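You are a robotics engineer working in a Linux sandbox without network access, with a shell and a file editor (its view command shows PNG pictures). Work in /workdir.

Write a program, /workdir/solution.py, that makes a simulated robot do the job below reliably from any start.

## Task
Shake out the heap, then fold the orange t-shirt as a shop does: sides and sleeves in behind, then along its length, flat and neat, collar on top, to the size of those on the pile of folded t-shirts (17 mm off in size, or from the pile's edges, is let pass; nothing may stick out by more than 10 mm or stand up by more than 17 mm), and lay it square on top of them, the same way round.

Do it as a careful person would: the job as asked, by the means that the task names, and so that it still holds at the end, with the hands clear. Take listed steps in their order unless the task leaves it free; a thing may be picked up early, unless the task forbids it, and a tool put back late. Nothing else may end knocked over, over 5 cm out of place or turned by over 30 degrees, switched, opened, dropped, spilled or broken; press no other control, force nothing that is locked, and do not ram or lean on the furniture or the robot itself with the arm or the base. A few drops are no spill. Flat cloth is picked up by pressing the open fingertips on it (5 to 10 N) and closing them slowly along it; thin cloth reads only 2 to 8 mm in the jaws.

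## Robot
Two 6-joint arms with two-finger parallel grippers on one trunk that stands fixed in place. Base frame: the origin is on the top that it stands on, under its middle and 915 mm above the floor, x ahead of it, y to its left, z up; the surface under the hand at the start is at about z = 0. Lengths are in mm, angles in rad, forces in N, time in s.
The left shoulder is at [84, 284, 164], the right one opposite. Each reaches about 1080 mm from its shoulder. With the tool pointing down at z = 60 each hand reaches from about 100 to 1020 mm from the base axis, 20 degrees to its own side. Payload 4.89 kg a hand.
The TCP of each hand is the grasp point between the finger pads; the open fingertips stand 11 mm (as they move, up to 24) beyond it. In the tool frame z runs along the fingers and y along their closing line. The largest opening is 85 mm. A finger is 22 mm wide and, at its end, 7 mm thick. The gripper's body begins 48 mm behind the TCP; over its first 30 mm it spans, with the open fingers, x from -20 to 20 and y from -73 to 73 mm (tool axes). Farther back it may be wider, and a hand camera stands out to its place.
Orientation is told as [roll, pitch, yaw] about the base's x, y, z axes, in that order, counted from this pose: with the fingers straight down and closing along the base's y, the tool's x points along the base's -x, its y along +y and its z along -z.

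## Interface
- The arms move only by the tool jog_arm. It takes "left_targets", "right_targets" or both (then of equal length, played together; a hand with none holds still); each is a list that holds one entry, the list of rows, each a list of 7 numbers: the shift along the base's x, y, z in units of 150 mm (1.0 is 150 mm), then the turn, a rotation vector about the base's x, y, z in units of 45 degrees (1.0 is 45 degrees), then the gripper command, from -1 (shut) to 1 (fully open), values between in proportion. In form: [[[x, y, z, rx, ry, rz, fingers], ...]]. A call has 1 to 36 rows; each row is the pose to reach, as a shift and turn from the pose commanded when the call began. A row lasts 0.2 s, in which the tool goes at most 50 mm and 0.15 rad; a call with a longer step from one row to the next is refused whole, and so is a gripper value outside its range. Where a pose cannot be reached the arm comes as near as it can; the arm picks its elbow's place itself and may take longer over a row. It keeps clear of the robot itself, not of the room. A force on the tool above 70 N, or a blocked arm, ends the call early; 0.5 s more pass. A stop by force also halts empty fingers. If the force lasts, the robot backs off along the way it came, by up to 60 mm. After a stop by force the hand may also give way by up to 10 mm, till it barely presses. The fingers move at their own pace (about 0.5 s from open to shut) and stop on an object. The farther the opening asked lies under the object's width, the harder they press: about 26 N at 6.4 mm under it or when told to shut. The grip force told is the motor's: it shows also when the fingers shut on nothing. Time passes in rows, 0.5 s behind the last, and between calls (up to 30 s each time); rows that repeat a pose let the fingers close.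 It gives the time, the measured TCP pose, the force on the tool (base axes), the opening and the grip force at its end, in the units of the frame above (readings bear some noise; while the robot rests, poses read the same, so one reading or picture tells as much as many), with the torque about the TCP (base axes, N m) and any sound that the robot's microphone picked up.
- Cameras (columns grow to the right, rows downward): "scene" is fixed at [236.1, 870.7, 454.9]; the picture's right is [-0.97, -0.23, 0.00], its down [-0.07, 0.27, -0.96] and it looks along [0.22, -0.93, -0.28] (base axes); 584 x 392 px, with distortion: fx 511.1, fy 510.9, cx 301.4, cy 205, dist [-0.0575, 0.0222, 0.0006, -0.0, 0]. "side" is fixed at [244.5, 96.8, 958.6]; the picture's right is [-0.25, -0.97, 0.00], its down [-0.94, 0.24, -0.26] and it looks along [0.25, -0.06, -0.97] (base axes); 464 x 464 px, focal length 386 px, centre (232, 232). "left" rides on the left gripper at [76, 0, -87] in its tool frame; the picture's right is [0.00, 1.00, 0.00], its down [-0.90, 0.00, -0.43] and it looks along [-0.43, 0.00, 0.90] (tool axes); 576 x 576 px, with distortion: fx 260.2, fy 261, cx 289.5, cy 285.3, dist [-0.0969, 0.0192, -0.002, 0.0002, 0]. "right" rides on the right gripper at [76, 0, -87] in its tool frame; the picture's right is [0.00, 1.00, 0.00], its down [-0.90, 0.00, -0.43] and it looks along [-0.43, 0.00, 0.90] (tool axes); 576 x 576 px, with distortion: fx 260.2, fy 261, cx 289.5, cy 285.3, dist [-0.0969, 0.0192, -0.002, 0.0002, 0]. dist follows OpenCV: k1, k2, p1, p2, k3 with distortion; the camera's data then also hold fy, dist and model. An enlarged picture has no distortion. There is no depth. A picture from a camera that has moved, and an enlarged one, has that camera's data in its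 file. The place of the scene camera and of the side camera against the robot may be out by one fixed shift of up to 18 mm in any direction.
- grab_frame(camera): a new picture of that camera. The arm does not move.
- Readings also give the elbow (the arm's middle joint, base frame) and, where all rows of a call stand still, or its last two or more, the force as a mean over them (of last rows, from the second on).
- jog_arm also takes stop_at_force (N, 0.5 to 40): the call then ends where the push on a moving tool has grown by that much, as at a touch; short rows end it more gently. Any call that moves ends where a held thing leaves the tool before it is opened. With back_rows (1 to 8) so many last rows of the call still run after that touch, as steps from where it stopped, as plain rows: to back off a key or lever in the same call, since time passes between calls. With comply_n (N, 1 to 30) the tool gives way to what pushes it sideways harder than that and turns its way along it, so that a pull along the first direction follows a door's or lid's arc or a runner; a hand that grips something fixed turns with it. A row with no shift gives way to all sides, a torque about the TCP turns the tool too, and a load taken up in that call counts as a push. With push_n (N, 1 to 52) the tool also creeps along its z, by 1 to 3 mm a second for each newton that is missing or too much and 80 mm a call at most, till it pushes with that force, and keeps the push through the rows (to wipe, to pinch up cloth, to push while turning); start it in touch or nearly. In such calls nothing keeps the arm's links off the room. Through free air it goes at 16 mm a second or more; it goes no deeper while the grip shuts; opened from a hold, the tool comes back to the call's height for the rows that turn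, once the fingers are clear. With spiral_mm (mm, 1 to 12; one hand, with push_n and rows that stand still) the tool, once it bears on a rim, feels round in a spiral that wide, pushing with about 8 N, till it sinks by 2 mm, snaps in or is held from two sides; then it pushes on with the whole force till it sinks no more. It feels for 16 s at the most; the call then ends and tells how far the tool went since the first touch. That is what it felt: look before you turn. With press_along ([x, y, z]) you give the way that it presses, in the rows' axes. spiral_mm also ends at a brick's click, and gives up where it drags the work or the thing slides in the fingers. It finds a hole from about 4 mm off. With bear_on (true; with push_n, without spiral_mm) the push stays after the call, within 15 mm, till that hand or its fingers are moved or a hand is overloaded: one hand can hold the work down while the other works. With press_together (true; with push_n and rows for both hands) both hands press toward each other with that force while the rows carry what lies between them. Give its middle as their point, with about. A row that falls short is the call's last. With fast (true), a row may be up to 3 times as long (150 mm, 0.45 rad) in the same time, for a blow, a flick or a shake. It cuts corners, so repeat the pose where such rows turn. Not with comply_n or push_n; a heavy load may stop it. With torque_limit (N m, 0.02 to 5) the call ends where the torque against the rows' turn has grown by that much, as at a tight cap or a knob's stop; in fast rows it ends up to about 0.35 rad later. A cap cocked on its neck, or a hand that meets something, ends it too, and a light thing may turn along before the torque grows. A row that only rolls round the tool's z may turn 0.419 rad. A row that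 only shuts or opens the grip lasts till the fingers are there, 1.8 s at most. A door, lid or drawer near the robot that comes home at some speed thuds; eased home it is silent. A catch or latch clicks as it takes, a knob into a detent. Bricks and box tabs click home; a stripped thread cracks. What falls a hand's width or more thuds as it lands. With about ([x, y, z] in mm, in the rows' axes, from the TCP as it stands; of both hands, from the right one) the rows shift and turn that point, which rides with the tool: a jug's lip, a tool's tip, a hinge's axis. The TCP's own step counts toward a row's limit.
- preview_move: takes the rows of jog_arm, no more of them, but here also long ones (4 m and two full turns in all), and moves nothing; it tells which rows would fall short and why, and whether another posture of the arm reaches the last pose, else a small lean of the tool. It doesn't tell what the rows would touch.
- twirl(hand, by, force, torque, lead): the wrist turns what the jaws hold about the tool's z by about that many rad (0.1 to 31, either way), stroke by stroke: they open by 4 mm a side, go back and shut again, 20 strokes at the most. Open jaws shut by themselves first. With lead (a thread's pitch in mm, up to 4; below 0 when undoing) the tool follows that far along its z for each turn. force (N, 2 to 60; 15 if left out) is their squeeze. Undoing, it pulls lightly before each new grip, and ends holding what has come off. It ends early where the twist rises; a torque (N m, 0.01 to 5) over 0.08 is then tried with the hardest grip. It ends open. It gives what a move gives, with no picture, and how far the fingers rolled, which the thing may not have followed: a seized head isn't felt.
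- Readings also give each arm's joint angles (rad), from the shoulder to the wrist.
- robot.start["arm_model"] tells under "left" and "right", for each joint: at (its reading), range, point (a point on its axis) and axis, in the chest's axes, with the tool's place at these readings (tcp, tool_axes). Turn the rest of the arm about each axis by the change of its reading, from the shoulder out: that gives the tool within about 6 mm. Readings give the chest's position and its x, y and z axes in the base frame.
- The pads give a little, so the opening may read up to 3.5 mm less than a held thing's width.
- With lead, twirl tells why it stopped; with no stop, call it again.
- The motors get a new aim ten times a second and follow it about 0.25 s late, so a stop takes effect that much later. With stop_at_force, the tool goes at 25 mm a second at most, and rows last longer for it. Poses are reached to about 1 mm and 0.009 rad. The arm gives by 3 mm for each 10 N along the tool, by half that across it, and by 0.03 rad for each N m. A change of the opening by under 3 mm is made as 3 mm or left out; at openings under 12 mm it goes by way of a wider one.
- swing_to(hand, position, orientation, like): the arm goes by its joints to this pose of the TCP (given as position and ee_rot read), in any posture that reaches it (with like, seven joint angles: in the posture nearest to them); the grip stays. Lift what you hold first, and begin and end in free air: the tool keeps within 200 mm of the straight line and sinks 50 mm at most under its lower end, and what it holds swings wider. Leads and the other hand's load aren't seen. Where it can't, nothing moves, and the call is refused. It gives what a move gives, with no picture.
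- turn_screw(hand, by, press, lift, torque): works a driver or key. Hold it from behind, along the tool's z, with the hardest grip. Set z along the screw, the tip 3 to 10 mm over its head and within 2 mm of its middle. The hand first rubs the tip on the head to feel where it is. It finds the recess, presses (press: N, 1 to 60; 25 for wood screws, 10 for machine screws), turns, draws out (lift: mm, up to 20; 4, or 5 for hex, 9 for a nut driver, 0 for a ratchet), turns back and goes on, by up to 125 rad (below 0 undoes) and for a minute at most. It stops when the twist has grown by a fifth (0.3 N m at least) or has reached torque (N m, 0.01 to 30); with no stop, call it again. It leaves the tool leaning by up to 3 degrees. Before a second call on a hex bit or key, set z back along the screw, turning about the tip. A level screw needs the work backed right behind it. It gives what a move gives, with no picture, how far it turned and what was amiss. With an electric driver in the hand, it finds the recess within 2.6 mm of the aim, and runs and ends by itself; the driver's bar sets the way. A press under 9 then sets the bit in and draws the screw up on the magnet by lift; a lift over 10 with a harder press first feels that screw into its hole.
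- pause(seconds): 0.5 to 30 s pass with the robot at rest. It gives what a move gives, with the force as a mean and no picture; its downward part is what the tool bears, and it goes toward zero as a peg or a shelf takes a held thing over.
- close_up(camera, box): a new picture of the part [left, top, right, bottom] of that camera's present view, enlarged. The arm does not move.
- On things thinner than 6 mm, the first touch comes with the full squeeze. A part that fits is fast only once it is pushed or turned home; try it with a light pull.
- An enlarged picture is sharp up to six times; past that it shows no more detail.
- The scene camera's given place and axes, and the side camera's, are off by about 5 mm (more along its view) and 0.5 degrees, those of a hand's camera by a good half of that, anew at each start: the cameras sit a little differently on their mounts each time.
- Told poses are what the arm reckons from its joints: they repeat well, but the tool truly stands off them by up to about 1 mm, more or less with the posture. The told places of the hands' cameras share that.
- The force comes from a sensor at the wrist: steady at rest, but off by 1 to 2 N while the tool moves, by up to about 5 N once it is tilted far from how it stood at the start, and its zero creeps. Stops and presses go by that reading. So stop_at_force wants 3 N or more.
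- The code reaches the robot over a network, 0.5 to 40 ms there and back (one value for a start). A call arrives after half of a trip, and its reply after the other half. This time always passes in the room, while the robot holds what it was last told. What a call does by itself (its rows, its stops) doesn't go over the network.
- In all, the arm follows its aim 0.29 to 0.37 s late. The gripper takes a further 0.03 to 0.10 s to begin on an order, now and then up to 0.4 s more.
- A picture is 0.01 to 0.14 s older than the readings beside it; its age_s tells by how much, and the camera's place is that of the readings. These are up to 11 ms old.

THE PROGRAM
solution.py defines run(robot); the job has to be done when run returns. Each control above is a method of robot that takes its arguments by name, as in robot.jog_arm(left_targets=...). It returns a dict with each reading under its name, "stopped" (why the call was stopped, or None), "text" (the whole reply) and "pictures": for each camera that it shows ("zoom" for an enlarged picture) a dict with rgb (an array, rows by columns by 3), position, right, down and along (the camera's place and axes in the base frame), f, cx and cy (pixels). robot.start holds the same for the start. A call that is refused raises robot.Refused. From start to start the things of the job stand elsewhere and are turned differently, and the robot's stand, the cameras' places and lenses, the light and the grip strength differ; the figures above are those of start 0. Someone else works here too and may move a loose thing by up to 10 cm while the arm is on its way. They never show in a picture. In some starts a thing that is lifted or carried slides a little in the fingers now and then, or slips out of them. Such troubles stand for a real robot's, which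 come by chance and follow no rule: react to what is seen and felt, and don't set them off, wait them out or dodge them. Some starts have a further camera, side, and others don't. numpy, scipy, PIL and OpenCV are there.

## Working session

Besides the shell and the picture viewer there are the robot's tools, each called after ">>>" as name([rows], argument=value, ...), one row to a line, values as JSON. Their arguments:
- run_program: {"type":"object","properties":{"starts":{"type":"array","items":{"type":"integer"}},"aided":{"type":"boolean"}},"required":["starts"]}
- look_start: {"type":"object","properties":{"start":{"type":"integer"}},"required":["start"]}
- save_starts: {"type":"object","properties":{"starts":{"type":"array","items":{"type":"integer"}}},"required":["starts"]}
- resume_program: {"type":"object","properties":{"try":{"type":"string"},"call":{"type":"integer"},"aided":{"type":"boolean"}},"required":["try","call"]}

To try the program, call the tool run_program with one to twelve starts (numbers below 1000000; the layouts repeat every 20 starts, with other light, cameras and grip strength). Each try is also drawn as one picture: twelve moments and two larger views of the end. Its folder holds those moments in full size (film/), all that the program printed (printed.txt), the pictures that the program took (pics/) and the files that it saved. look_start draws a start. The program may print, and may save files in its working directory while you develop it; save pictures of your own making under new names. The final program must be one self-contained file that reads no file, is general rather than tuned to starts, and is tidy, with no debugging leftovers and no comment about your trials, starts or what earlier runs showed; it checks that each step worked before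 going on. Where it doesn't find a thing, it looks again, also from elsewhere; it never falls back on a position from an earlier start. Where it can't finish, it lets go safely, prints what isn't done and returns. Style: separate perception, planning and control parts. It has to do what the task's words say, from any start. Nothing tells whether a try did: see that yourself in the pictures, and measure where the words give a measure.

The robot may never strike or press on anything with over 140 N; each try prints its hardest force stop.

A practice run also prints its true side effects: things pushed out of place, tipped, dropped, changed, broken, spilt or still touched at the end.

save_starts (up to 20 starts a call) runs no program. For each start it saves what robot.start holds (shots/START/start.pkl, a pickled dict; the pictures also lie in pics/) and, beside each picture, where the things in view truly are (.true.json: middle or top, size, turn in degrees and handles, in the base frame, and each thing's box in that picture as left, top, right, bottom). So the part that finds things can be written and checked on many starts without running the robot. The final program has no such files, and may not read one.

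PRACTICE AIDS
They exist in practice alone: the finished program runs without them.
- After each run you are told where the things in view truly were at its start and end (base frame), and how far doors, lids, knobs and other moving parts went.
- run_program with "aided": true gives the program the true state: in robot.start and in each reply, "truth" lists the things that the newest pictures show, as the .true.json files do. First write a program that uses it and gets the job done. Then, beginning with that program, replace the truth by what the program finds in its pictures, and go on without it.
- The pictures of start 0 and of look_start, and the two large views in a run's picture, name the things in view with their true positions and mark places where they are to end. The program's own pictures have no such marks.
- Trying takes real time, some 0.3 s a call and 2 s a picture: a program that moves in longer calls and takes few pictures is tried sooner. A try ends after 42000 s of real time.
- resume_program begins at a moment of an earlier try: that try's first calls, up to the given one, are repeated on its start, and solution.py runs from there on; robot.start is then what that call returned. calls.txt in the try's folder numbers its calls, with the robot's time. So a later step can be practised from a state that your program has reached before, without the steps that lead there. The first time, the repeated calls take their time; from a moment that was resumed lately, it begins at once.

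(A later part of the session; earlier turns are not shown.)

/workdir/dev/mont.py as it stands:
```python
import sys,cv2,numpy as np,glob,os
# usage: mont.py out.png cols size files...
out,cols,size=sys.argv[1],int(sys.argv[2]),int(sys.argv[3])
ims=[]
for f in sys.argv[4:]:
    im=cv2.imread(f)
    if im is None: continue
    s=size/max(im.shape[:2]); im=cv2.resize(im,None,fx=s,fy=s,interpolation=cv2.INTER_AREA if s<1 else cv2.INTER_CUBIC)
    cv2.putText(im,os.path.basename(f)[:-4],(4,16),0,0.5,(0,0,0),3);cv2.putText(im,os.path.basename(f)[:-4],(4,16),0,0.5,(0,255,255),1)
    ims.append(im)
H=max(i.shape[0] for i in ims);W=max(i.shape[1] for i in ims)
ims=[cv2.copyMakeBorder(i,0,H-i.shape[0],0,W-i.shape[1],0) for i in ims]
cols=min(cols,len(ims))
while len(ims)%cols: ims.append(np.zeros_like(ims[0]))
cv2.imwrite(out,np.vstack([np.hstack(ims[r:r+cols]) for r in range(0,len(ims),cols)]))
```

```bash
cd /workdir && for s in 0 6; do echo == $s; cat runs/010_start$s/log.txt | cut -c1-330; done; ls runs/010_start6
```

```text
== 0
{'drag': 25.0, 'shoulder': 108, 'tip': 'ridge', 'cuff': 0.3, 'hem_slant': 0.0, 'bite': 32.0, 'slant': 0.1, 'lead': 10.0, 'onward': 0.0, 'width': 186.0, 'length': 225.0}
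pile [289. 515.] 6.0 173 214 36.0 {'name': 'folded blue t-shirt', 'centre': [299.0, 514.0, 31.0], 'size': [189.0, 229.0, 21.0], 'yaw': -85.0, 'tilt': 0, 'foot_top_z': [21.0, 42.0]}
    !! 6 t=8.2 stopped in row 7 (left hand): the force on the tool changed by as much as was asked; the commanded pose now lies on the row's line, as far along as th
[touch] t=9.2 real=28 L [358, 583, 65] F[0.0, -0.3, 0.3] w15.2 R [390, -150, 470] F[0.1, 0.6, -0.1] w85.2
    !! 10 t=13.7 stopped in row 8 (left hand): the force on the tool changed by as much as was asked; the commanded pose now lies on the row's line, as far along as th
[touch] t=14.7 real=47 L [370, 464, 64] F[0.0, -0.3, 1.4] w15.2 R [390, -150, 470] F[0.1, 0.8, -0.2] w85.2
heights [np.float64(41.2), np.float64(39.400000000000006)]
  v1 s0 v1 dangle right
    truth [[402, 73, 1], [352, 53, 2], [242, 70, 1], [398, 138, 1]] neck [329.0, 81.0, 56.0] open 0.18 top 117.0 {'corners': [[451.0, 79.0, 7.0], [367.0, 184.0, 7.0], [238.0, 74.0, 11.0], [330.0, -26.0, 2.0]]}
[pinched] t=22.9 real=198 L [380, 430, 430] F[0.0, -0.7, 0.1] w85.2 R [264, 52, 28] F[1.8, 0.0, 15.2] w7.6
[Dangle 0] t=28.6 real=396 L [380, 430, 430] F[-0.3, -0.4, -0.1] w85.2 R [330, -300, 60] F[-0.2, 0.7, 0.3] w6.8
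    reach 398.34157070827683
  v2 s0 v2 dangle left
    truth [[300, 104, 10], [439, -70, 30], [309, -291, 28], [372, 74, 1]] neck [289.0, -167.0, 5.0] open 0.43 top 51.0 {'corners': [[381.0, -311.0, 20.0], [462.0, 38.0, 4.0], [280.0, 88.0, 6.0], [307.0, -326.0, 12.0]]}
[pinched] t=36.6 real=680 L [296, 73, 26] F[1.9, 0.4, 10.8] w4.0 R [380, -430, 430] F[-0.5, 0.7, 0.2] w84.8
[Dangle 0] t=42.2 real=865 L [329, 299, 60] F[-0.5, -0.4, 0.1] w3.6 R [380, -430, 430] F[-0.1, 0.7, 0.4] w84.8
    reach 442.43472090491883
  v3 s0 v3 reach 442
    truth [[297, 309, 35], [422, 119, 2], [280, -145, 13], [309, 35, 1]] neck [375.0, -74.0, 2.0] open 0.4 top 55.0 {'corners': [[364.0, 300.0, 28.0], [297.0, 309.0, 35.0], [268.0, -143.0, 5.0], [447.0, -112.0, 12.0]]}
[pinched] t=53.0 real=1173 L [330, 300, 60] F[-0.6, -0.3, -0.1] w3.6 R [282, -119, 26] F[0.4, 0.0, 4.7] w4.0
[Relay 0] t=54.9 real=1226 L [487, 238, 418] F[-0.4, -1.1, -0.5] w3.6 R [488, -203, 418] F[-0.1, 0.9, -0.2] w4.0
[Relay 1] t=59.6 real=1360 L [280, 231, 29] F[0.7, -1.2, 2.2] w3.6 R [280, -211, 29] F[0.3, 0.5, 0.5] w4.0
  v4 s0 v4 m864 b199 s23 f0 sho 115 [0 1]
    truth [[250, 244, 2], [438, 62, 17], [255, -223, 9], [582, 138, 8]] neck [491.0, -105.0, 2.0] open 0.7 top 33.0 {'corners': [[581.0, 150.0, 8.0], [251.0, 254.0, 7.0], [244.0, -218.0, 9.0], [466.0, -155.0, 5.0]]}
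[pinched] t=68.2 real=1467 L [537, 4, 26] F[0.5, -2.1, 8.0] w4.4 R [396, -159, 26] F[1.9, -0.8, 11.0] w2.4
[Relay 0] t=70.3 real=1542 L [230, -73, 488] F[0.4, 0.1, -0.4] w4.0 R [440, -132, 488] F[-0.5, -0.1, -0.4] w2.4
[Relay 1] t=75.2 real=1789 L [301, 189, 28] F[0.2, -1.1, 1.4] w4.0 R [510, 130, 29] F[-0.9, 0.1, 1.6] w2.4
  v5 s0 v5 m1098 b13 s77 f1 hem -71 [1 0]
    truth [[136, -150, 5], [411, -237, 11], [491, 68, 1], [207, 155, 1]] neck [422.0, 200.0, 2.0] open 0.89 top 29.0 {'corners': [[560.0, 113.0, 8.0], [203.0, 183.0, 19.0], [134.0, -150.0, 15.0], [411.0, -237.0, 11.0]]}
[pinched] t=87.0 real=1912 L [144, -139, 26] F[-1.6, -2.2, 8.7] w2.0 R [417, -219, 26] F[-1.3, -2.0, 12.2] w2.4
[Relay 0] t=90.0 real=1990 L [257, 168, 515] F[-0.2, -0.4, -0.6] w2.0 R [268, -118, 516] F[0.1, 0.3, -0.1] w2.4
[Relay 1] t=95.3 real=2114 L [568, 168, 28] F[-0.5, -0.5, 1.2] w2.0 R [579, -118, 30] F[-1.0, 0.5, 1.7] w2.4
  v6 s0 v6 m1350 b25 s11 f0 sho -5 [-1  0]
    truth [[567, 169, 6], [595, -128, 6], [256, -236, 7], [235, 234, 11]] neck [173.0, -9.0, 6.0] open 0.96 top 25.0 {'corners': [[595.0, -128.0, 6.0], [573.0, 175.0, 2.0], [235.0, 235.0, 3.0], [256.0, -236.0, 7.0]]}
    !! 54 t=105.1 stopped in row 8 (left hand): the force on the tool passed its limit at 75 N (the readings are from after the stop); the commanded pose is now the mea
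SETBACK stopped in row 8 (left hand): the force on the tool passed its limit at 75 N (the readings are from after the stop); the commanded pose is now the measured one
  v7 s0 v7 m1362 b27 s11 f0 hem -4 [1 0]
    truth [[564, 174, 4], [592, -131, 6], [256, -236, 6], [232, 234, 10]] neck [164.0, -6.0, 3.0] open 0.97 top 20.0 {'corners': [[570.0, 181.0, 2.0], [241.0, 244.0, 2.0], [256.0, -236.0, 6.0], [592.0, -131.0, 6.0]]}
[pinched] t=115.3 real=2388 L [550, 171, 26] F[2.4, -0.4, 10.8] w3.2 R [570, -112, 26] F[1.3, 1.2, 8.6] w2.8
[Relay 0] t=117.2 real=2442 L [263, 168, 514] F[-0.3, -1.1, -0.4] w2.8 R [261, -118, 514] F[-0.2, 0.9, 0.0] w2.4
[Relay 1] t=122.3 real=2566 L [573, 168, 28] F[-0.6, -0.2, 1.0] w2.8 R [572, -118, 29] F[-0.8, 0.4, 2.1] w2.4
  v8 s0 v8 m1224 b7 s51 f0 sho 0 [-1  0]
    truth [[611, 174, 11], [606, -134, 6], [294, -142, 1], [294, 196, 1]] neck [181.0, 18.0, 2.0] open 0.94 top 32.0 {'corners': [[614.0, 174.0, 2.0], [245.0, 206.0, 18.0], [237.0, -163.0, 12.0], [606.0, -134.0, 6.0]]}
[pinched] t=130.3 real=2654 L [212, 133, 26] F[-0.5, 0.8, 2.2] w0.0 R [208, -83, 27] F[-0.6, -0.1, 2.8] w2.4
SETBACK the fingers do not hold the cloth
  v9 s0 v9 m1272 b5 s52 f0 hem 0 [1 0]
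    truth [[606, 175, 12], [601, -134, 6], [293, -141, 1], [295, 197, 1]] neck [185.0, 18.0, 2.0] open 0.92 top 32.0 {'corners': [[608.0, 175.0, 2.0], [244.0, 208.0, 14.0], [235.0, -161.0, 10.0], [601.0, -134.0, 6.0]]}
[pinched] t=140.2 real=2772 L [586, 166, 26] F[1.9, -0.6, 8.8] w2.8 R [582, -117, 26] F[1.8, 0.1, 7.6] w3.2
[Relay 0] t=142.1 real=2815 L [262, 168, 514] F[0.0, -0.7, -0.3] w2.8 R [261, -118, 516] F[-0.2, 0.8, -0.3] w3.2
[Relay 1] t=148.1 real=2937 L [573, 168, 28] F[-0.3, -0.6, 0.5] w2.8 R [572, -118, 28] F[0.1, 0.5, 0.5] w3.2
  v10 s0 v10 m1266 b6 s50 f0 flat
    truth [[613, 177, 11], [607, -133, 2], [288, -133, 1], [297, 197, 1]] neck [182.0, 24.0, 2.0] open 0.94 top 31.0 {'corners': [[613.0, 177.0, 11.0], [248.0, 214.0, 12.0], [233.0, -160.0, 9.0], [607.0, -133.0, 2.0]]}
  v11 s0 v11 side 1 cuff 0.3
    truth [[613, 177, 11], [607, -133, 2], [288, -133, 1], [297, 197, 1]] neck [182.0, 24.0, 2.0] open 0.94 top 31.0 {'corners': [[613.0, 177.0, 11.0], [248.0, 214.0, 12.0], [233.0, -160.0, 9.0], [607.0, -133.0, 2.0]]}
[pinched] t=158.1 real=3032 L [590, 165, 26] F[-0.6, 2.4, 10.7] w2.4 R [333, 201, 27] F[0.2, 3.0, 11.6] w2.4
[Fold 0] t=160.8 real=3087 L [587, 81, 31] F[0.4, -0.1, 1.1] w2.0 R [330, 52, 31] F[-0.7, 0.6, 2.6] w2.4
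    side [85, 86, 86, 85, 84, 81, 80, 78, 83, 88, 93, 95]
  v12 s0 v12 side -1 cuff 0.3
    truth [[611, 43, 29], [601, -145, 2], [286, -137, 1], [300, 67, 25]] neck [181.0, 17.0, 2.0] open 0.71 top 35.0 {'corners': [[612.0, 87.0, 2.0], [217.0, 116.0, 13.0], [232.0, -165.0, 7.0], [601.0, -145.0, 2.0]]}
[pinched] t=169.3 real=3177 L [580, -130, 26] F[-0.2, -2.5, 7.7] w2.8 R [323, -160, 26] F[-4.6, -4.4, 27.9] w3.6
[Fold 0] t=172.0 real=3233 L [583, -47, 33] F[0.0, -0.6, 0.9] w2.8 R [328, 2, 34] F[0.3, -0.1, 1.7] w3.6
    side [66, 69, 70, 73, 74, 73, 74, 77, 80, 83, 88, 91]
  v13 s0 v13 strip 181 x 445
    truth [[612, 45, 31], [602, -25, 18], [290, 4, 22], [298, 108, 22]] neck [183.0, 39.0, 2.0] open 0.52 top 36.0 {'corners': [[617.0, 90.0, 2.0], [217.0, 144.0, 10.0], [186.0, -41.0, 6.0], [600.0, -80.0, 6.0]]}
[pinched] t=180.1 real=3314 L [596, 80, 27] F[1.6, 0.0, 8.4] w3.2 R [579, -57, 28] F[1.9, 0.2, 8.3] w3.6
[Fold 0] t=184.2 real=3394 L [215, 122, 35] F[0.1, -0.4, 2.7] w3.2 R [203, -17, 35] F[0.3, 0.3, 2.4] w3.6
    truth [[199, 112, 23], [198, 9, 30], [283, 0, 13], [291, 112, 17]] neck [186.0, 39.0, 2.0] open 0.27 top 39.0 {'corners': [[390.0, 128.0, 4.0], [219.0, 144.0, 5.0], [185.0, -40.0, 1.0], [377.0, -55.0, 12.0]]}
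  v14 s0 v14 packet 194 x 218
    truth [[194, 105, 3], [182, 19, 5], [287, -1, 14], [297, 110, 16]] neck [191.0, 39.0, 2.0] open 0.28 top 37.0 {'corners': [[396.0, 126.0, 3.0], [195.0, 138.0, 8.0], [180.0, -37.0, 10.0], [380.0, -57.0, 10.0]]}
leans [[[-8.0, 0.0], [-36.0, 4.0], [14.0, 2.0]], [[-6.0, 3.0], [-38.0, 17.0], [5.0, 10.0]]] 25.909467524536183
[pinched] t=194.8 real=3492 L [217, 125, 28] F[-2.4, 0.5, 7.1] w5.6 R [202, -25, 30] F[-2.7, 0.7, 9.3] w5.2
    truth [[197, 105, 2], [188, 6, 10], [287, -2, 14], [297, 109, 17]] neck [193.0, 39.0, 2.0] open 0.26 top 37.0 {'corners': [[396.0, 125.0, 4.0], [221.0, 139.0, 13.0], [196.0, -46.0, 3.0], [377.0, -59.0, 10.0]]}
[Carry 0] t=198.0 real=3553 L [398, 112, 285] F[0.2, -0.4, -0.3] w4.8 R [387, -39, 286] F[-0.2, 0.5, 0.0] w4.8
    truth [[376, 82, 267], [372, -6, 277], [290, -4, 18], [300, 108, 21]] neck [192.0, 38.0, 2.0] open 0.28 top 279.0 {'corners': [[400.0, 127.0, 270.0], [225.0, 144.0, 6.0], [188.0, -41.0, 3.0], [387.0, -57.0, 254.0]]}
[Carry 1] t=202.1 real=3623 L [179, 578, 279] F[0.8, -2.2, -0.2] w3.2 R [195, 422, 278] F[-0.5, 0.8, 1.7] w4.8
    truth [[145, 551, 256], [165, 441, 277], [271, 372, 22], [163, 386, 22]] neck [229.0, 281.0, 2.0] open 0.27 top 280.0 {'corners': [[168.0, 593.0, 267.0], [162.0, 589.0, 257.0], [125.0, 320.0, 6.0], [309.0, 276.0, 2.0]]}
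[Carry 2] t=205.6 real=3689 L [346, 597, 74] F[-0.7, -0.4, 2.2] w3.2 R [366, 442, 74] F[-1.0, 0.3, 2.0] w4.8
    truth [[334, 593, 49], [365, 481, 77], [272, 373, 18], [164, 395, 20]] neck [224.0, 285.0, 2.0] open 0.38 top 99.0 {'corners': [[351.0, 610.0, 49.0], [282.0, 589.0, 52.0], [122.0, 331.0, 8.0], [275.0, 261.0, 2.0]]}
    truth [[366, 597, 52], [401, 490, 58], [276, 382, 19], [172, 419, 20]] neck [216.0, 301.0, 2.0] open 0.41 top 99.0 {'corners': [[400.0, 600.0, 50.0], [333.0, 605.0, 53.0], [122.0, 362.0, 8.0], [263.0, 270.0, 2.0]]}
  v15 s0 v15 301 x 251 off -24 -53 -12
    truth [[366, 597, 52], [401, 490, 58], [276, 382, 19], [172, 419, 20]] neck [216.0, 301.0, 2.0] open 0.41 top 99.0 {'corners': [[400.0, 600.0, 50.0], [333.0, 605.0, 53.0], [122.0, 362.0, 8.0], [263.0, 270.0, 2.0]]}
== 6
{'drag': 25.0, 'shoulder': 138, 'tip': 'ridge', 'cuff': 0.85, 'hem_slant': 0.1, 'bite': 32.0, 'slant': 0.22, 'lead': 10.0, 'onward': 0.0, 'width': 186.0, 'length': 225.0}
pile [270. 501.] 1.2 172 213 40.0 {'name': 'folded blue t-shirt', 'centre': [270.0, 503.0, 31.0], 'size': [189.0, 229.0, 21.0], 'yaw': -89.0, 'tilt': 0, 'foot_top_z': [21.0, 42.0]}
    !! 6 t=8.5 stopped in row 8 (left hand): the force on the tool changed by as much as was asked; the commanded pose now lies on the row's line, as far along as th
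[touch] t=9.5 real=31 L [343, 564, 66] F[0.0, 0.1, 0.0] w15.3 R [390, -150, 470] F[0.1, -0.3, 0.2] w85.2
    !! 10 t=14.0 stopped in row 8 (left hand): the force on the tool changed by as much as was asked; the commanded pose now lies on the row's line, as far along as th
[touch] t=15.0 real=52 L [346, 443, 65] F[-0.6, -0.2, 0.4] w15.3 R [390, -150, 470] F[0.4, -0.3, 0.1] w85.2
heights [np.float64(41.599999999999994), np.float64(40.39999999999999)]
  v1 s6 v1 dangle right
    truth [[288, 87, 1], [338, 107, 2], [448, 89, 1], [292, 22, 1]] neck [362.0, 79.0, 56.0] open 0.18 top 117.0 {'corners': [[452.0, 86.0, 11.0], [360.0, 186.0, 2.0], [239.0, 81.0, 7.0], [323.0, -24.0, 7.0]]}
[pinched] t=27.3 real=353 L [380, 429, 430] F[-0.5, -0.4, -0.1] w85.2 R [426, 106, 29] F[-1.3, 0.5, 14.4] w7.2
[Dangle 0] t=32.9 real=617 L [380, 430, 430] F[-0.4, 0.2, 0.0] w85.2 R [329, -299, 60] F[0.6, 0.1, -0.1] w6.3
    reach 399.6102542738655
  v2 s6 v2 dangle left
    truth [[371, 107, 2], [288, -100, 2], [331, -346, 7], [320, 85, 17]] neck [381.0, -137.0, 2.0] open 0.35 top 45.0 {'corners': [[357.0, -323.0, 7.0], [381.0, 103.0, 4.0], [297.0, 82.0, 2.0], [311.0, -343.0, 17.0]]}
[pinched] t=41.4 real=842 L [372, 73, 26] F[-2.2, 1.7, 11.9] w4.8 R [380, -430, 430] F[0.3, -0.1, 0.2] w85.2
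[Dangle 0] t=47.1 real=994 L [330, 299, 60] F[-0.1, -0.5, 0.4] w4.5 R [380, -430, 430] F[0.3, -0.1, 0.4] w85.2
    reach 431.639611302476
  v3 s6 v3 reach 432
    truth [[299, 299, 32], [355, 162, 2], [373, -117, 20], [349, 137, 1]] neck [319.0, -70.0, 2.0] open 0.36 top 59.0 {'corners': [[421.0, -120.0, 4.0], [370.0, 300.0, 41.0], [306.0, 307.0, 31.0], [326.0, -122.0, 21.0]]}
[pinched] t=55.1 real=1215 L [330, 300, 60] F[0.1, -0.4, 0.3] w4.5 R [404, -105, 27] F[1.5, 0.3, 13.0] w3.6
[Relay 0] t=57.9 real=1305 L [488, 233, 419] F[-0.6, -0.7, -0.2] w4.5 R [487, -198, 419] F[0.3, 0.8, -0.1] w3.3
[Relay 1] t=62.5 real=1461 L [281, 226, 28] F[0.3, -0.7, 1.4] w4.5 R [281, -205, 30] F[1.8, 0.9, 7.5] w3.3
  v4 s6 v4 m738 b209 s103 f0 corners
    truth [[279, 260, 2], [459, 47, 8], [219, -211, 4], [537, 59, 7]] neck [395.0, -157.0, 2.0] open 0.57 top 43.0 {'corners': [[541.0, 70.0, 6.0], [271.0, 255.0, 8.0], [219.0, -211.0, 4.0], [362.0, -202.0, 2.0]]}
[pinched] t=83.2 real=1868 L [292, 234, 24] F[-4.1, -0.2, 7.7] w3.9 R [520, 52, 26] F[0.2, -0.2, 9.6] w3.9
[Relay 0] t=85.9 real=1943 L [263, 198, 539] F[0.0, 0.0, -0.4] w3.9 R [263, -103, 539] F[0.2, 0.0, 0.2] w3.6
[Relay 1] t=91.9 real=2115 L [570, 221, 28] F[-0.6, -0.5, 0.3] w3.9 R [570, -81, 28] F[-0.1, 0.1, 1.1] w3.6
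  v5 s6 v5 m846 b163 s16 f1 sho 105 [-1  0]
    truth [[622, 215, 3], [364, 195, 2], [139, 61, 3], [605, -74, 6]] neck [344.0, -96.0, 2.0] open 0.72 top 37.0 {'corners': [[614.0, -67.0, 7.0], [615.0, 224.0, 6.0], [137.0, 72.0, 7.0], [288.0, -99.0, 2.0]]}
[pinched] t=101.4 real=2238 L [494, -89, 26] F[-1.4, -2.4, 8.5] w0.0 R [227, -20, 26] F[-0.2, -3.1, 12.3] w2.4
SETBACK the fingers do not hold the cloth
  v6 s6 v6 m846 b164 s20 f1 sho 106 [-1  0]
    truth [[622, 215, 3], [364, 195, 2], [140, 57, 3], [603, -80, 5]] neck [345.0, -96.0, 2.0] open 0.71 top 37.0 {'corners': [[613.0, -73.0, 7.0], [615.0, 224.0, 6.0], [140.0, 73.0, 2.0], [290.0, -98.0, 2.0]]}
[pinched] t=111.4 real=2375 L [493, -87, 26] F[-1.3, -2.3, 8.4] w0.3 R [228, -14, 26] F[-0.6, -2.9, 12.1] w2.4
SETBACK the fingers do not hold the cloth
  v7 s6 v7 m654 b171 s26 f1 sho 106 [-1  0]
    truth [[622, 215, 3], [364, 195, 2], [140, 54, 3], [602, -83, 5]] neck [344.0, -91.0, 2.0] open 0.7 top 36.0 {'corners': [[611.0, -77.0, 7.0], [615.0, 224.0, 6.0], [137.0, 66.0, 6.0], [288.0, -92.0, 2.0]]}
[pinched] t=121.2 real=2516 L [488, -83, 26] F[-1.7, -2.6, 8.5] w1.5 R [224, -1, 26] F[-0.4, -2.7, 12.0] w2.4
[Relay 0] t=123.9 real=2572 L [489, 163, 473] F[-0.1, -0.9, -0.3] w1.5 R [486, -114, 473] F[0.5, -0.3, -0.2] w2.4
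[Relay 1] t=128.8 real=2672 L [221, 164, 29] F[0.3, -0.3, 2.3] w1.5 R [217, -114, 30] F[1.0, 0.2, 1.9] w2.4
  v8 s6 v8 m552 b58 s63 f0 sho 2 [-1  0]
    truth [[510, 181, 9], [581, -118, 2], [270, -138, 1], [283, 167, 1]] neck [186.0, 34.0, 2.0] open 0.83 top 37.0 {'corners': [[581.0, -118.0, 2.0], [536.0, 178.0, 16.0], [213.0, 175.0, 2.0], [240.0, -166.0, 7.0]]}
[pinched] t=137.8 real=2765 L [232, 161, 27] F[-0.5, 0.0, 3.2] w3.6 R [222, -113, 27] F[0.6, 1.2, 5.0] w2.4
[Relay 0] t=139.7 real=2811 L [488, 164, 472] F[-0.6, -0.4, -0.8] w3.6 R [488, -114, 472] F[0.5, 0.4, -0.1] w2.4
[Relay 1] t=144.6 real=2921 L [220, 163, 29] F[-0.3, -0.4, 0.9] w3.6 R [219, -114, 29] F[1.1, -0.1, 1.1] w2.4
  v9 s6 v9 m888 b19 s49 f0 sho -1 [-1  0]
    truth [[577, 192, 2], [559, -119, 2], [257, -197, 10], [268, 209, 1]] neck [162.0, 34.0, 2.0] open 0.94 top 30.0 {'corners': [[559.0, -119.0, 2.0], [577.0, 192.0, 2.0], [206.0, 200.0, 9.0], [222.0, -165.0, 1.0]]}
[pinched] t=152.7 real=3003 L [209, 162, 26] F[-8.4, 4.0, 52.8] w2.1 R [205, -111, 26] F[-3.4, -3.1, 35.0] w2.4
[Relay 0] t=155.5 real=3053 L [492, 163, 473] F[-0.8, -0.4, -0.5] w2.1 R [483, -113, 474] F[0.2, 0.3, -0.1] w2.4
[Relay 1] t=161.2 real=3158 L [223, 164, 29] F[0.3, -0.3, 2.8] w2.1 R [216, -114, 28] F[0.3, -0.4, 1.1] w2.4
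  v10 s6 v10 m762 b39 s42 f0 sho 5 [-1  0]
    truth [[543, 175, 2], [503, -139, 2], [239, -205, 9], [267, 222, 1]] neck [165.0, 37.0, 2.0] open 0.89 top 27.0 {'corners': [[560.0, 171.0, 17.0], [239.0, 228.0, 5.0], [239.0, -205.0, 9.0], [520.0, -141.0, 11.0]]}
[pinched] t=169.5 real=3226 L [221, 170, 26] F[1.3, -0.9, 6.6] w2.4 R [198, -103, 27] F[0.1, -0.3, 3.3] w2.7
[Relay 0] t=172.3 real=3264 L [487, 163, 474] F[-0.5, -0.8, -0.6] w2.4 R [487, -114, 474] F[0.6, 0.0, -0.2] w2.7
[Relay 1] t=178.0 real=3356 L [219, 163, 30] F[-0.3, -0.6, 1.5] w2.4 R [219, -114, 28] F[1.1, 0.1, 0.6] w2.7
  v11 s6 v11 m1104 b11 s52 f0 flat
    truth [[593, 189, 5], [577, -123, 3], [259, -211, 10], [272, 202, 1]] neck [174.0, 24.0, 2.0] open 0.95 top 23.0 {'corners': [[577.0, -123.0, 3.0], [593.0, 189.0, 5.0], [235.0, 222.0, 7.0], [259.0, -211.0, 10.0]]}
  v12 s6 v12 side 1 cuff 0.85
    truth [[593, 189, 5], [577, -123, 3], [259, -211, 10], [272, 202, 1]] neck [174.0, 24.0, 2.0] open 0.95 top 23.0 {'corners': [[577.0, -123.0, 3.0], [593.0, 189.0, 5.0], [235.0, 222.0, 7.0], [259.0, -211.0, 10.0]]}
[pinched] t=187.1 real=3435 L [583, 166, 27] F[-1.1, 1.4, 8.6] w2.4 R [280, 211, 27] F[0.9, 2.6, 10.9] w2.4
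[Fold 0] t=190.6 real=3519 L [581, 81, 31] F[-0.6, -0.3, 1.7] w2.4 R [279, 42, 32] F[0.3, 0.5, 4.5] w2.4
    side [89, 92, 94, 91, 91, 87, 86, 83, 83, 82, 84, 83]
  v13 s6 v13 side -1 cuff 0.85
    truth [[592, 40, 9], [576, -148, 4], [264, -236, 10], [268, 30, 19]] neck [173.0, -1.0, 2.0] open 0.74 top 40.0 {'corners': [[576.0, -148.0, 4.0], [596.0, 88.0, 18.0], [183.0, 86.0, 3.0], [264.0, -236.0, 10.0]]}
[pinched] t=199.6 real=3595 L [581, -138, 27] F[-1.8, -0.7, 10.8] w2.1 R [276, -227, 26] F[3.4, 0.2, 7.8] w1.5
[Fold 0] t=202.5 real=3640 L [581, -60, 33] F[-0.8, -0.2, 0.6] w2.1 R [280, 41, 34] F[0.9, -0.4, 2.7] w1.5
    side [90, 97, 98, 98, 97, 95, 95, 94, 92, 91, 91, 88]
  v14 s6 v14 strip 192 x 436
    truth [[592, 72, 9], [589, -25, 20], [268, 78, 18], [268, 61, 15]] neck [175.0, 23.0, 2.0] open 0.55 top 30.0 {'corners': [[598.0, -62.0, 6.0], [594.0, 120.0, 18.0], [183.0, 112.0, 4.0], [184.0, -59.0, 18.0]]}
[pinched] t=210.3 real=3719 L [582, 98, 28] F[2.4, -0.7, 9.9] w2.7 R [579, -51, 28] F[3.4, 0.2, 11.6] w3.3
[Fold 0] t=214.1 real=3787 L [217, 96, 36] F[-0.4, -1.1, 3.2] w2.7 R [220, -52, 36] F[0.8, -0.2, 2.8] w2.7
    truth [[212, 67, 20], [210, -29, 27], [267, 74, 10], [269, 59, 13]] neck [178.0, 22.0, 2.0] open 0.28 top 37.0 {'corners': [[389.0, -66.0, 17.0], [388.0, 119.0, 14.0], [180.0, 101.0, 5.0], [189.0, -67.0, 11.0]]}
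  v15 s6 v15 packet 200 x 229
    truth [[165, 66, 15], [169, -26, 16], [234, 76, 11], [237, 61, 14]] neck [148.0, 19.0, 2.0] open 0.29 top 36.0 {'corners': [[364.0, -57.0, 16.0], [353.0, 128.0, 13.0], [145.0, 99.0, 3.0], [161.0, -68.0, 9.0]]}
leans [[[-0.0, 0.0], [-53.0, 4.0], [3.0, 4.0]], [[-0.0, 0.0], [-46.0, 12.0], [-1.0, 11.0]]] 24.292544157473372
[pinched] t=224.0 real=3875 L [183, 101, 31] F[-4.5, 0.3, 11.9] w6.9 R [180, -55, 29] F[-2.3, 0.7, 7.2] w4.5
    truth [[179, 69, 24], [178, -28, 14], [239, 74, 10], [241, 59, 14]] neck [175.0, 24.0, 18.0] open 0.25 top 36.0 {'corners': [[362.0, -61.0, 15.0], [355.0, 125.0, 12.0], [181.0, 116.0, 1.0], [181.0, -63.0, 1.0]]}
[Carry 0] t=227.3 real=3937 L [365, 110, 286] F[-1.1, -0.5, -0.6] w4.5 R [371, -47, 286] F[0.3, -0.1, -0.1] w3.9
    truth [[371, 76, 276], [372, -19, 273], [373, 79, 183], [377, 64, 182]] neck [361.0, 33.0, 272.0] open 0.09 top 287.0 {'corners': [[391.0, -52.0, 222.0], [388.0, 141.0, 101.0], [355.0, 133.0, 102.0], [352.0, -54.0, 114.0]]}
[Carry 1] t=231.6 real=4003 L [171, 576, 275] F[1.2, -4.4, -0.5] w3.9 R [172, 416, 277] F[2.9, -0.3, 1.7] w3.6
    truth [[160, 542, 268], [165, 445, 272], [154, 543, 180], [156, 529, 177]] neck [160.0, 498.0, 273.0] open 0.09 top 285.0 {'corners': [[184.0, 426.0, 154.0], [157.0, 609.0, 107.0], [123.0, 599.0, 101.0], [141.0, 413.0, 95.0]]}
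[Carry 2] t=234.5 real=4058 L [333, 578, 78] F[-2.8, -0.3, 8.0] w3.6 R [338, 419, 74] F[0.3, 0.1, 1.8] w3.6
    truth [[341, 546, 65], [339, 447, 68], [268, 538, 48], [249, 532, 51]] neck [337.0, 501.0, 65.0] open 0.27 top 93.0 {'corners': [[341.0, 601.0, 46.0], [172.0, 617.0, 35.0], [166.0, 427.0, 76.0], [342.0, 416.0, 45.0]]}
    truth [[372, 543, 58], [356, 446, 55], [280, 546, 48], [262, 542, 51]] neck [353.0, 502.0, 58.0] open 0.27 top 92.0 {'corners': [[378.0, 598.0, 62.0], [194.0, 636.0, 43.0], [165.0, 447.0, 76.0], [341.0, 416.0, 44.0]]}
  v16 s6 v16 204 x 208 off 3 18 -12
    truth [[372, 543, 58], [356, 446, 55], [280, 546, 48], [262, 542, 51]] neck [353.0, 502.0, 58.0] open 0.27 top 92.0 {'corners': [[378.0, 598.0, 62.0], [194.0, 636.0, 43.0], [165.0, 447.0, 76.0], [341.0, 416.0, 44.0]]}
Carry0_scene.png
Carry1_scene.png
Carry2_left.png
Carry2_right.png
Carry2_scene.png
Carry3_left.png
Carry3_right.png
Carry3_scene.png
Carry__left.png
Carry__right.png
Carry__scene.png
Fold0_left.png
Fold0_right.png
Fold0_scene.png
calls.txt
film
film.png
laid.png
laid_scene.png
log.txt
packet.png
pics
printed.txt
solution.py
v01.png
v02.png
v03.png
v04.png
v05.png
v06.png
v07.png
v08.png
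v09.png
v10.png
v11.png
v12.png
v13.png
v14.png
v15.png
v16.png
```

```bash
cd /workdir/runs/010_start6 && python3 ../../dev/mont.py /tmp/m.png 4 400 packet.png Carry__left.png Carry__right.png Carry0_scene.png Carry1_scene.png Carry2_scene.png Carry2_left.png Carry2_right.png Carry3_scene.png laid.png laid_scene.png Fold0_scene.png; cat calls.txt | tail -45 | cut -c1-160
```

```text
100 206.0 s grab_frame
101 208.0 s jog_arm
102 210.3 s jog_arm
103 214.1 s jog_arm
104 214.2 s grab_frame
105 214.2 s close_up
106 214.2 s grab_frame
107 214.3 s close_up
108 214.3 s close_up
109 216.0 s jog_arm
110 217.8 s jog_arm
111 217.9 s grab_frame
112 217.9 s grab_frame
113 219.8 s grab_frame
114 219.9 s close_up
115 221.8 s jog_arm
116 224.0 s jog_arm
117 224.0 s grab_frame
118 224.1 s close_up
119 224.1 s grab_frame
120 224.1 s close_up
121 224.2 s close_up
122 227.3 s jog_arm
123 227.3 s close_up
124 231.6 s jog_arm
125 231.6 s close_up
126 234.5 s jog_arm
127 234.5 s grab_frame
128 234.5 s close_up
129 234.6 s grab_frame
130 234.6 s close_up
131 234.6 s close_up
132 236.3 s jog_arm
133 236.3 s grab_frame
134 236.4 s close_up
135 236.4 s grab_frame
136 236.4 s close_up
137 236.5 s close_up
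138 239.5 s jog_arm
139 239.5 s grab_frame
140 241.4 s jog_arm
141 241.4 s grab_frame
142 241.6 s grab_frame
143 241.6 s close_up
144 241.6 s close_up
```

View /tmp/m.png

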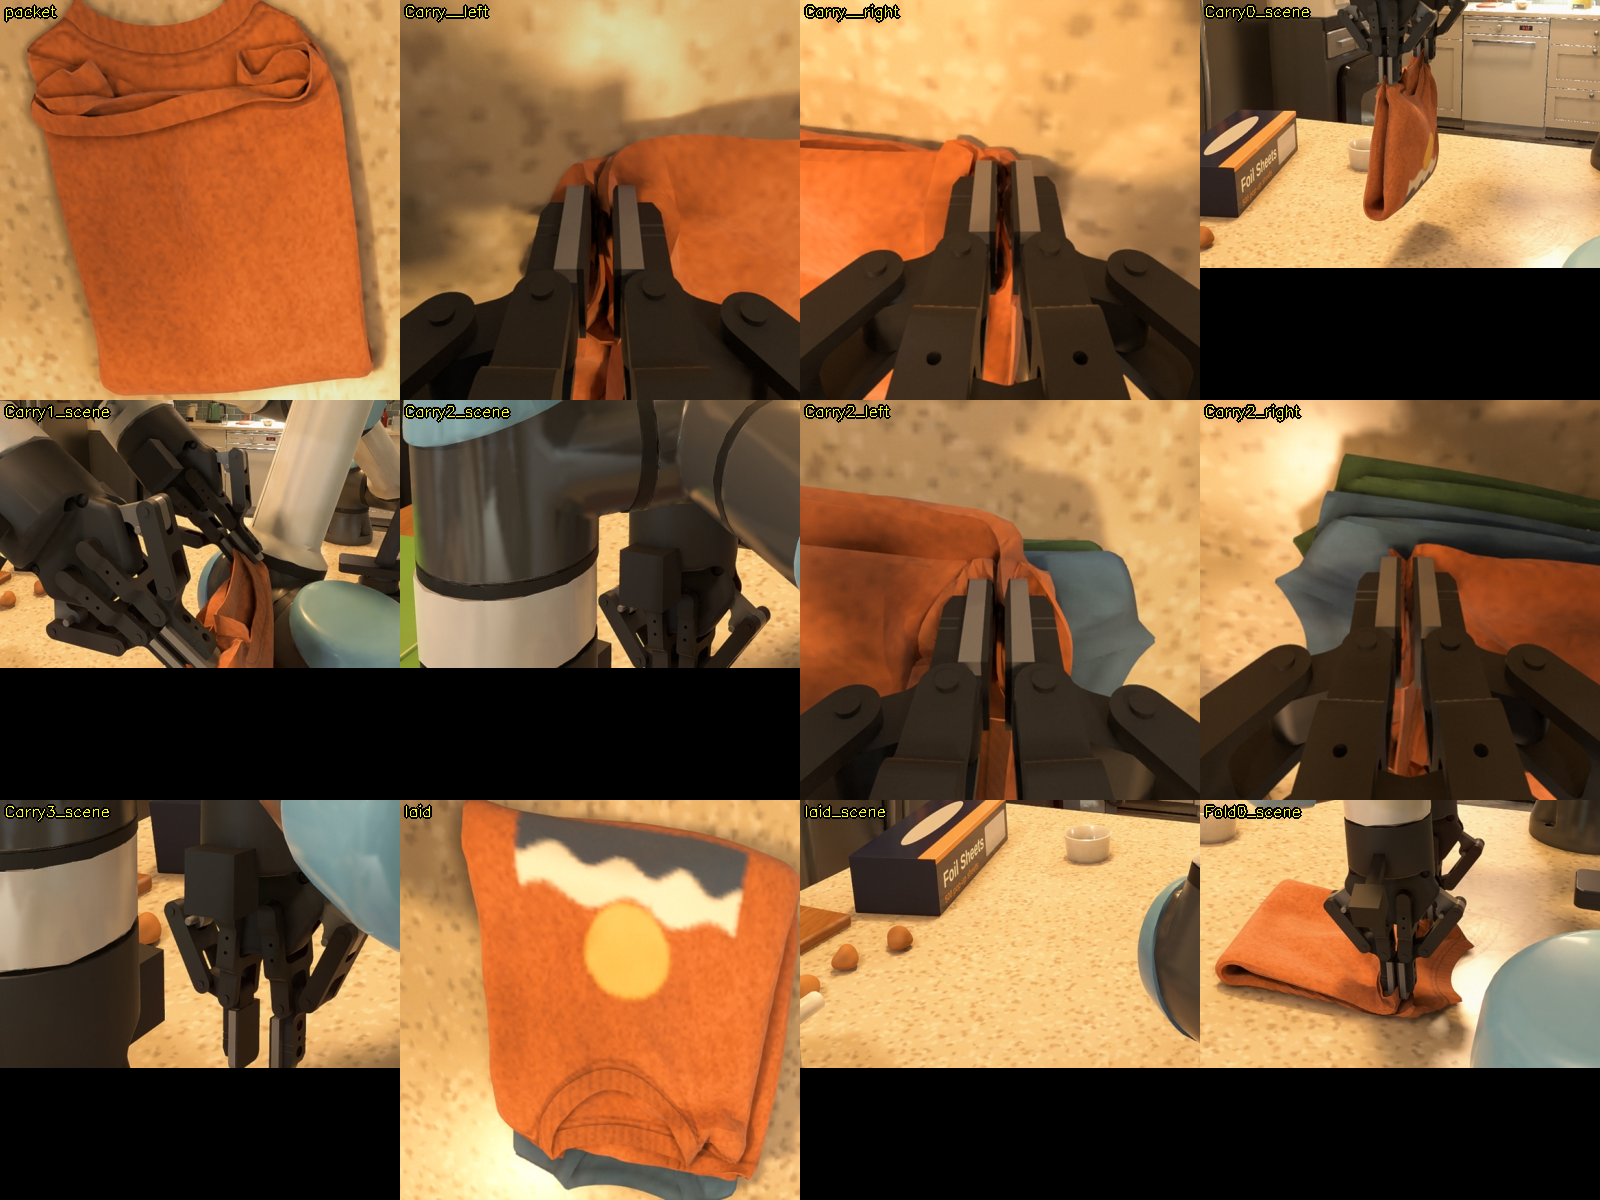

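```bash
cd /workdir/runs/010_start6 && ls film pics | tail -60 | tr '\n' ' '; python3 - <<'E'
import cv2,glob
for f in sorted(glob.glob('film/*'))[-3:]: print(f, cv2.imread(f).shape)
E
```

```text
131_zoom.json 131_zoom.png 132_right.json 132_right.png 133_zoom.json 133_zoom.png 134_zoom.json 134_zoom.png 137_left.json 137_left.png 138_right.json 138_right.png 139_left.json 139_left.png 140_zoom.json 140_zoom.png 143_left.json 143_left.png 144_zoom.json 144_zoom.png 145_right.json 145_right.png 146_zoom.json 146_zoom.png 147_zoom.json 147_zoom.png 150_zoom.json 150_zoom.png 152_zoom.json 152_zoom.png 154_left.json 154_left.png 155_zoom.json 155_zoom.png 156_right.json 156_right.png 157_zoom.json 157_zoom.png 158_zoom.json 158_zoom.png 160_left.json 160_left.png 161_zoom.json 161_zoom.png 162_right.json 162_right.png 163_zoom.json 163_zoom.png 164_zoom.json 164_zoom.png 167_left.json 167_left.png 169_left.json 169_left.png 170_left.json 170_left.png 171_zoom.json 171_zoom.png 172_zoom.json 172_zoom.png film/09_192s.png (400, 640, 3)
film/10_214s.png (400, 640, 3)
film/11_242s.png (400, 640, 3)
```

```bash
cd /workdir/runs/010_start6 && python3 ../../dev/mont.py /tmp/m.png 3 576 film/11_242s.png pics/167_left.png pics/169_left.png pics/154_left.png pics/156_right.png pics/162_right.png
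```

```text
(no output)
```

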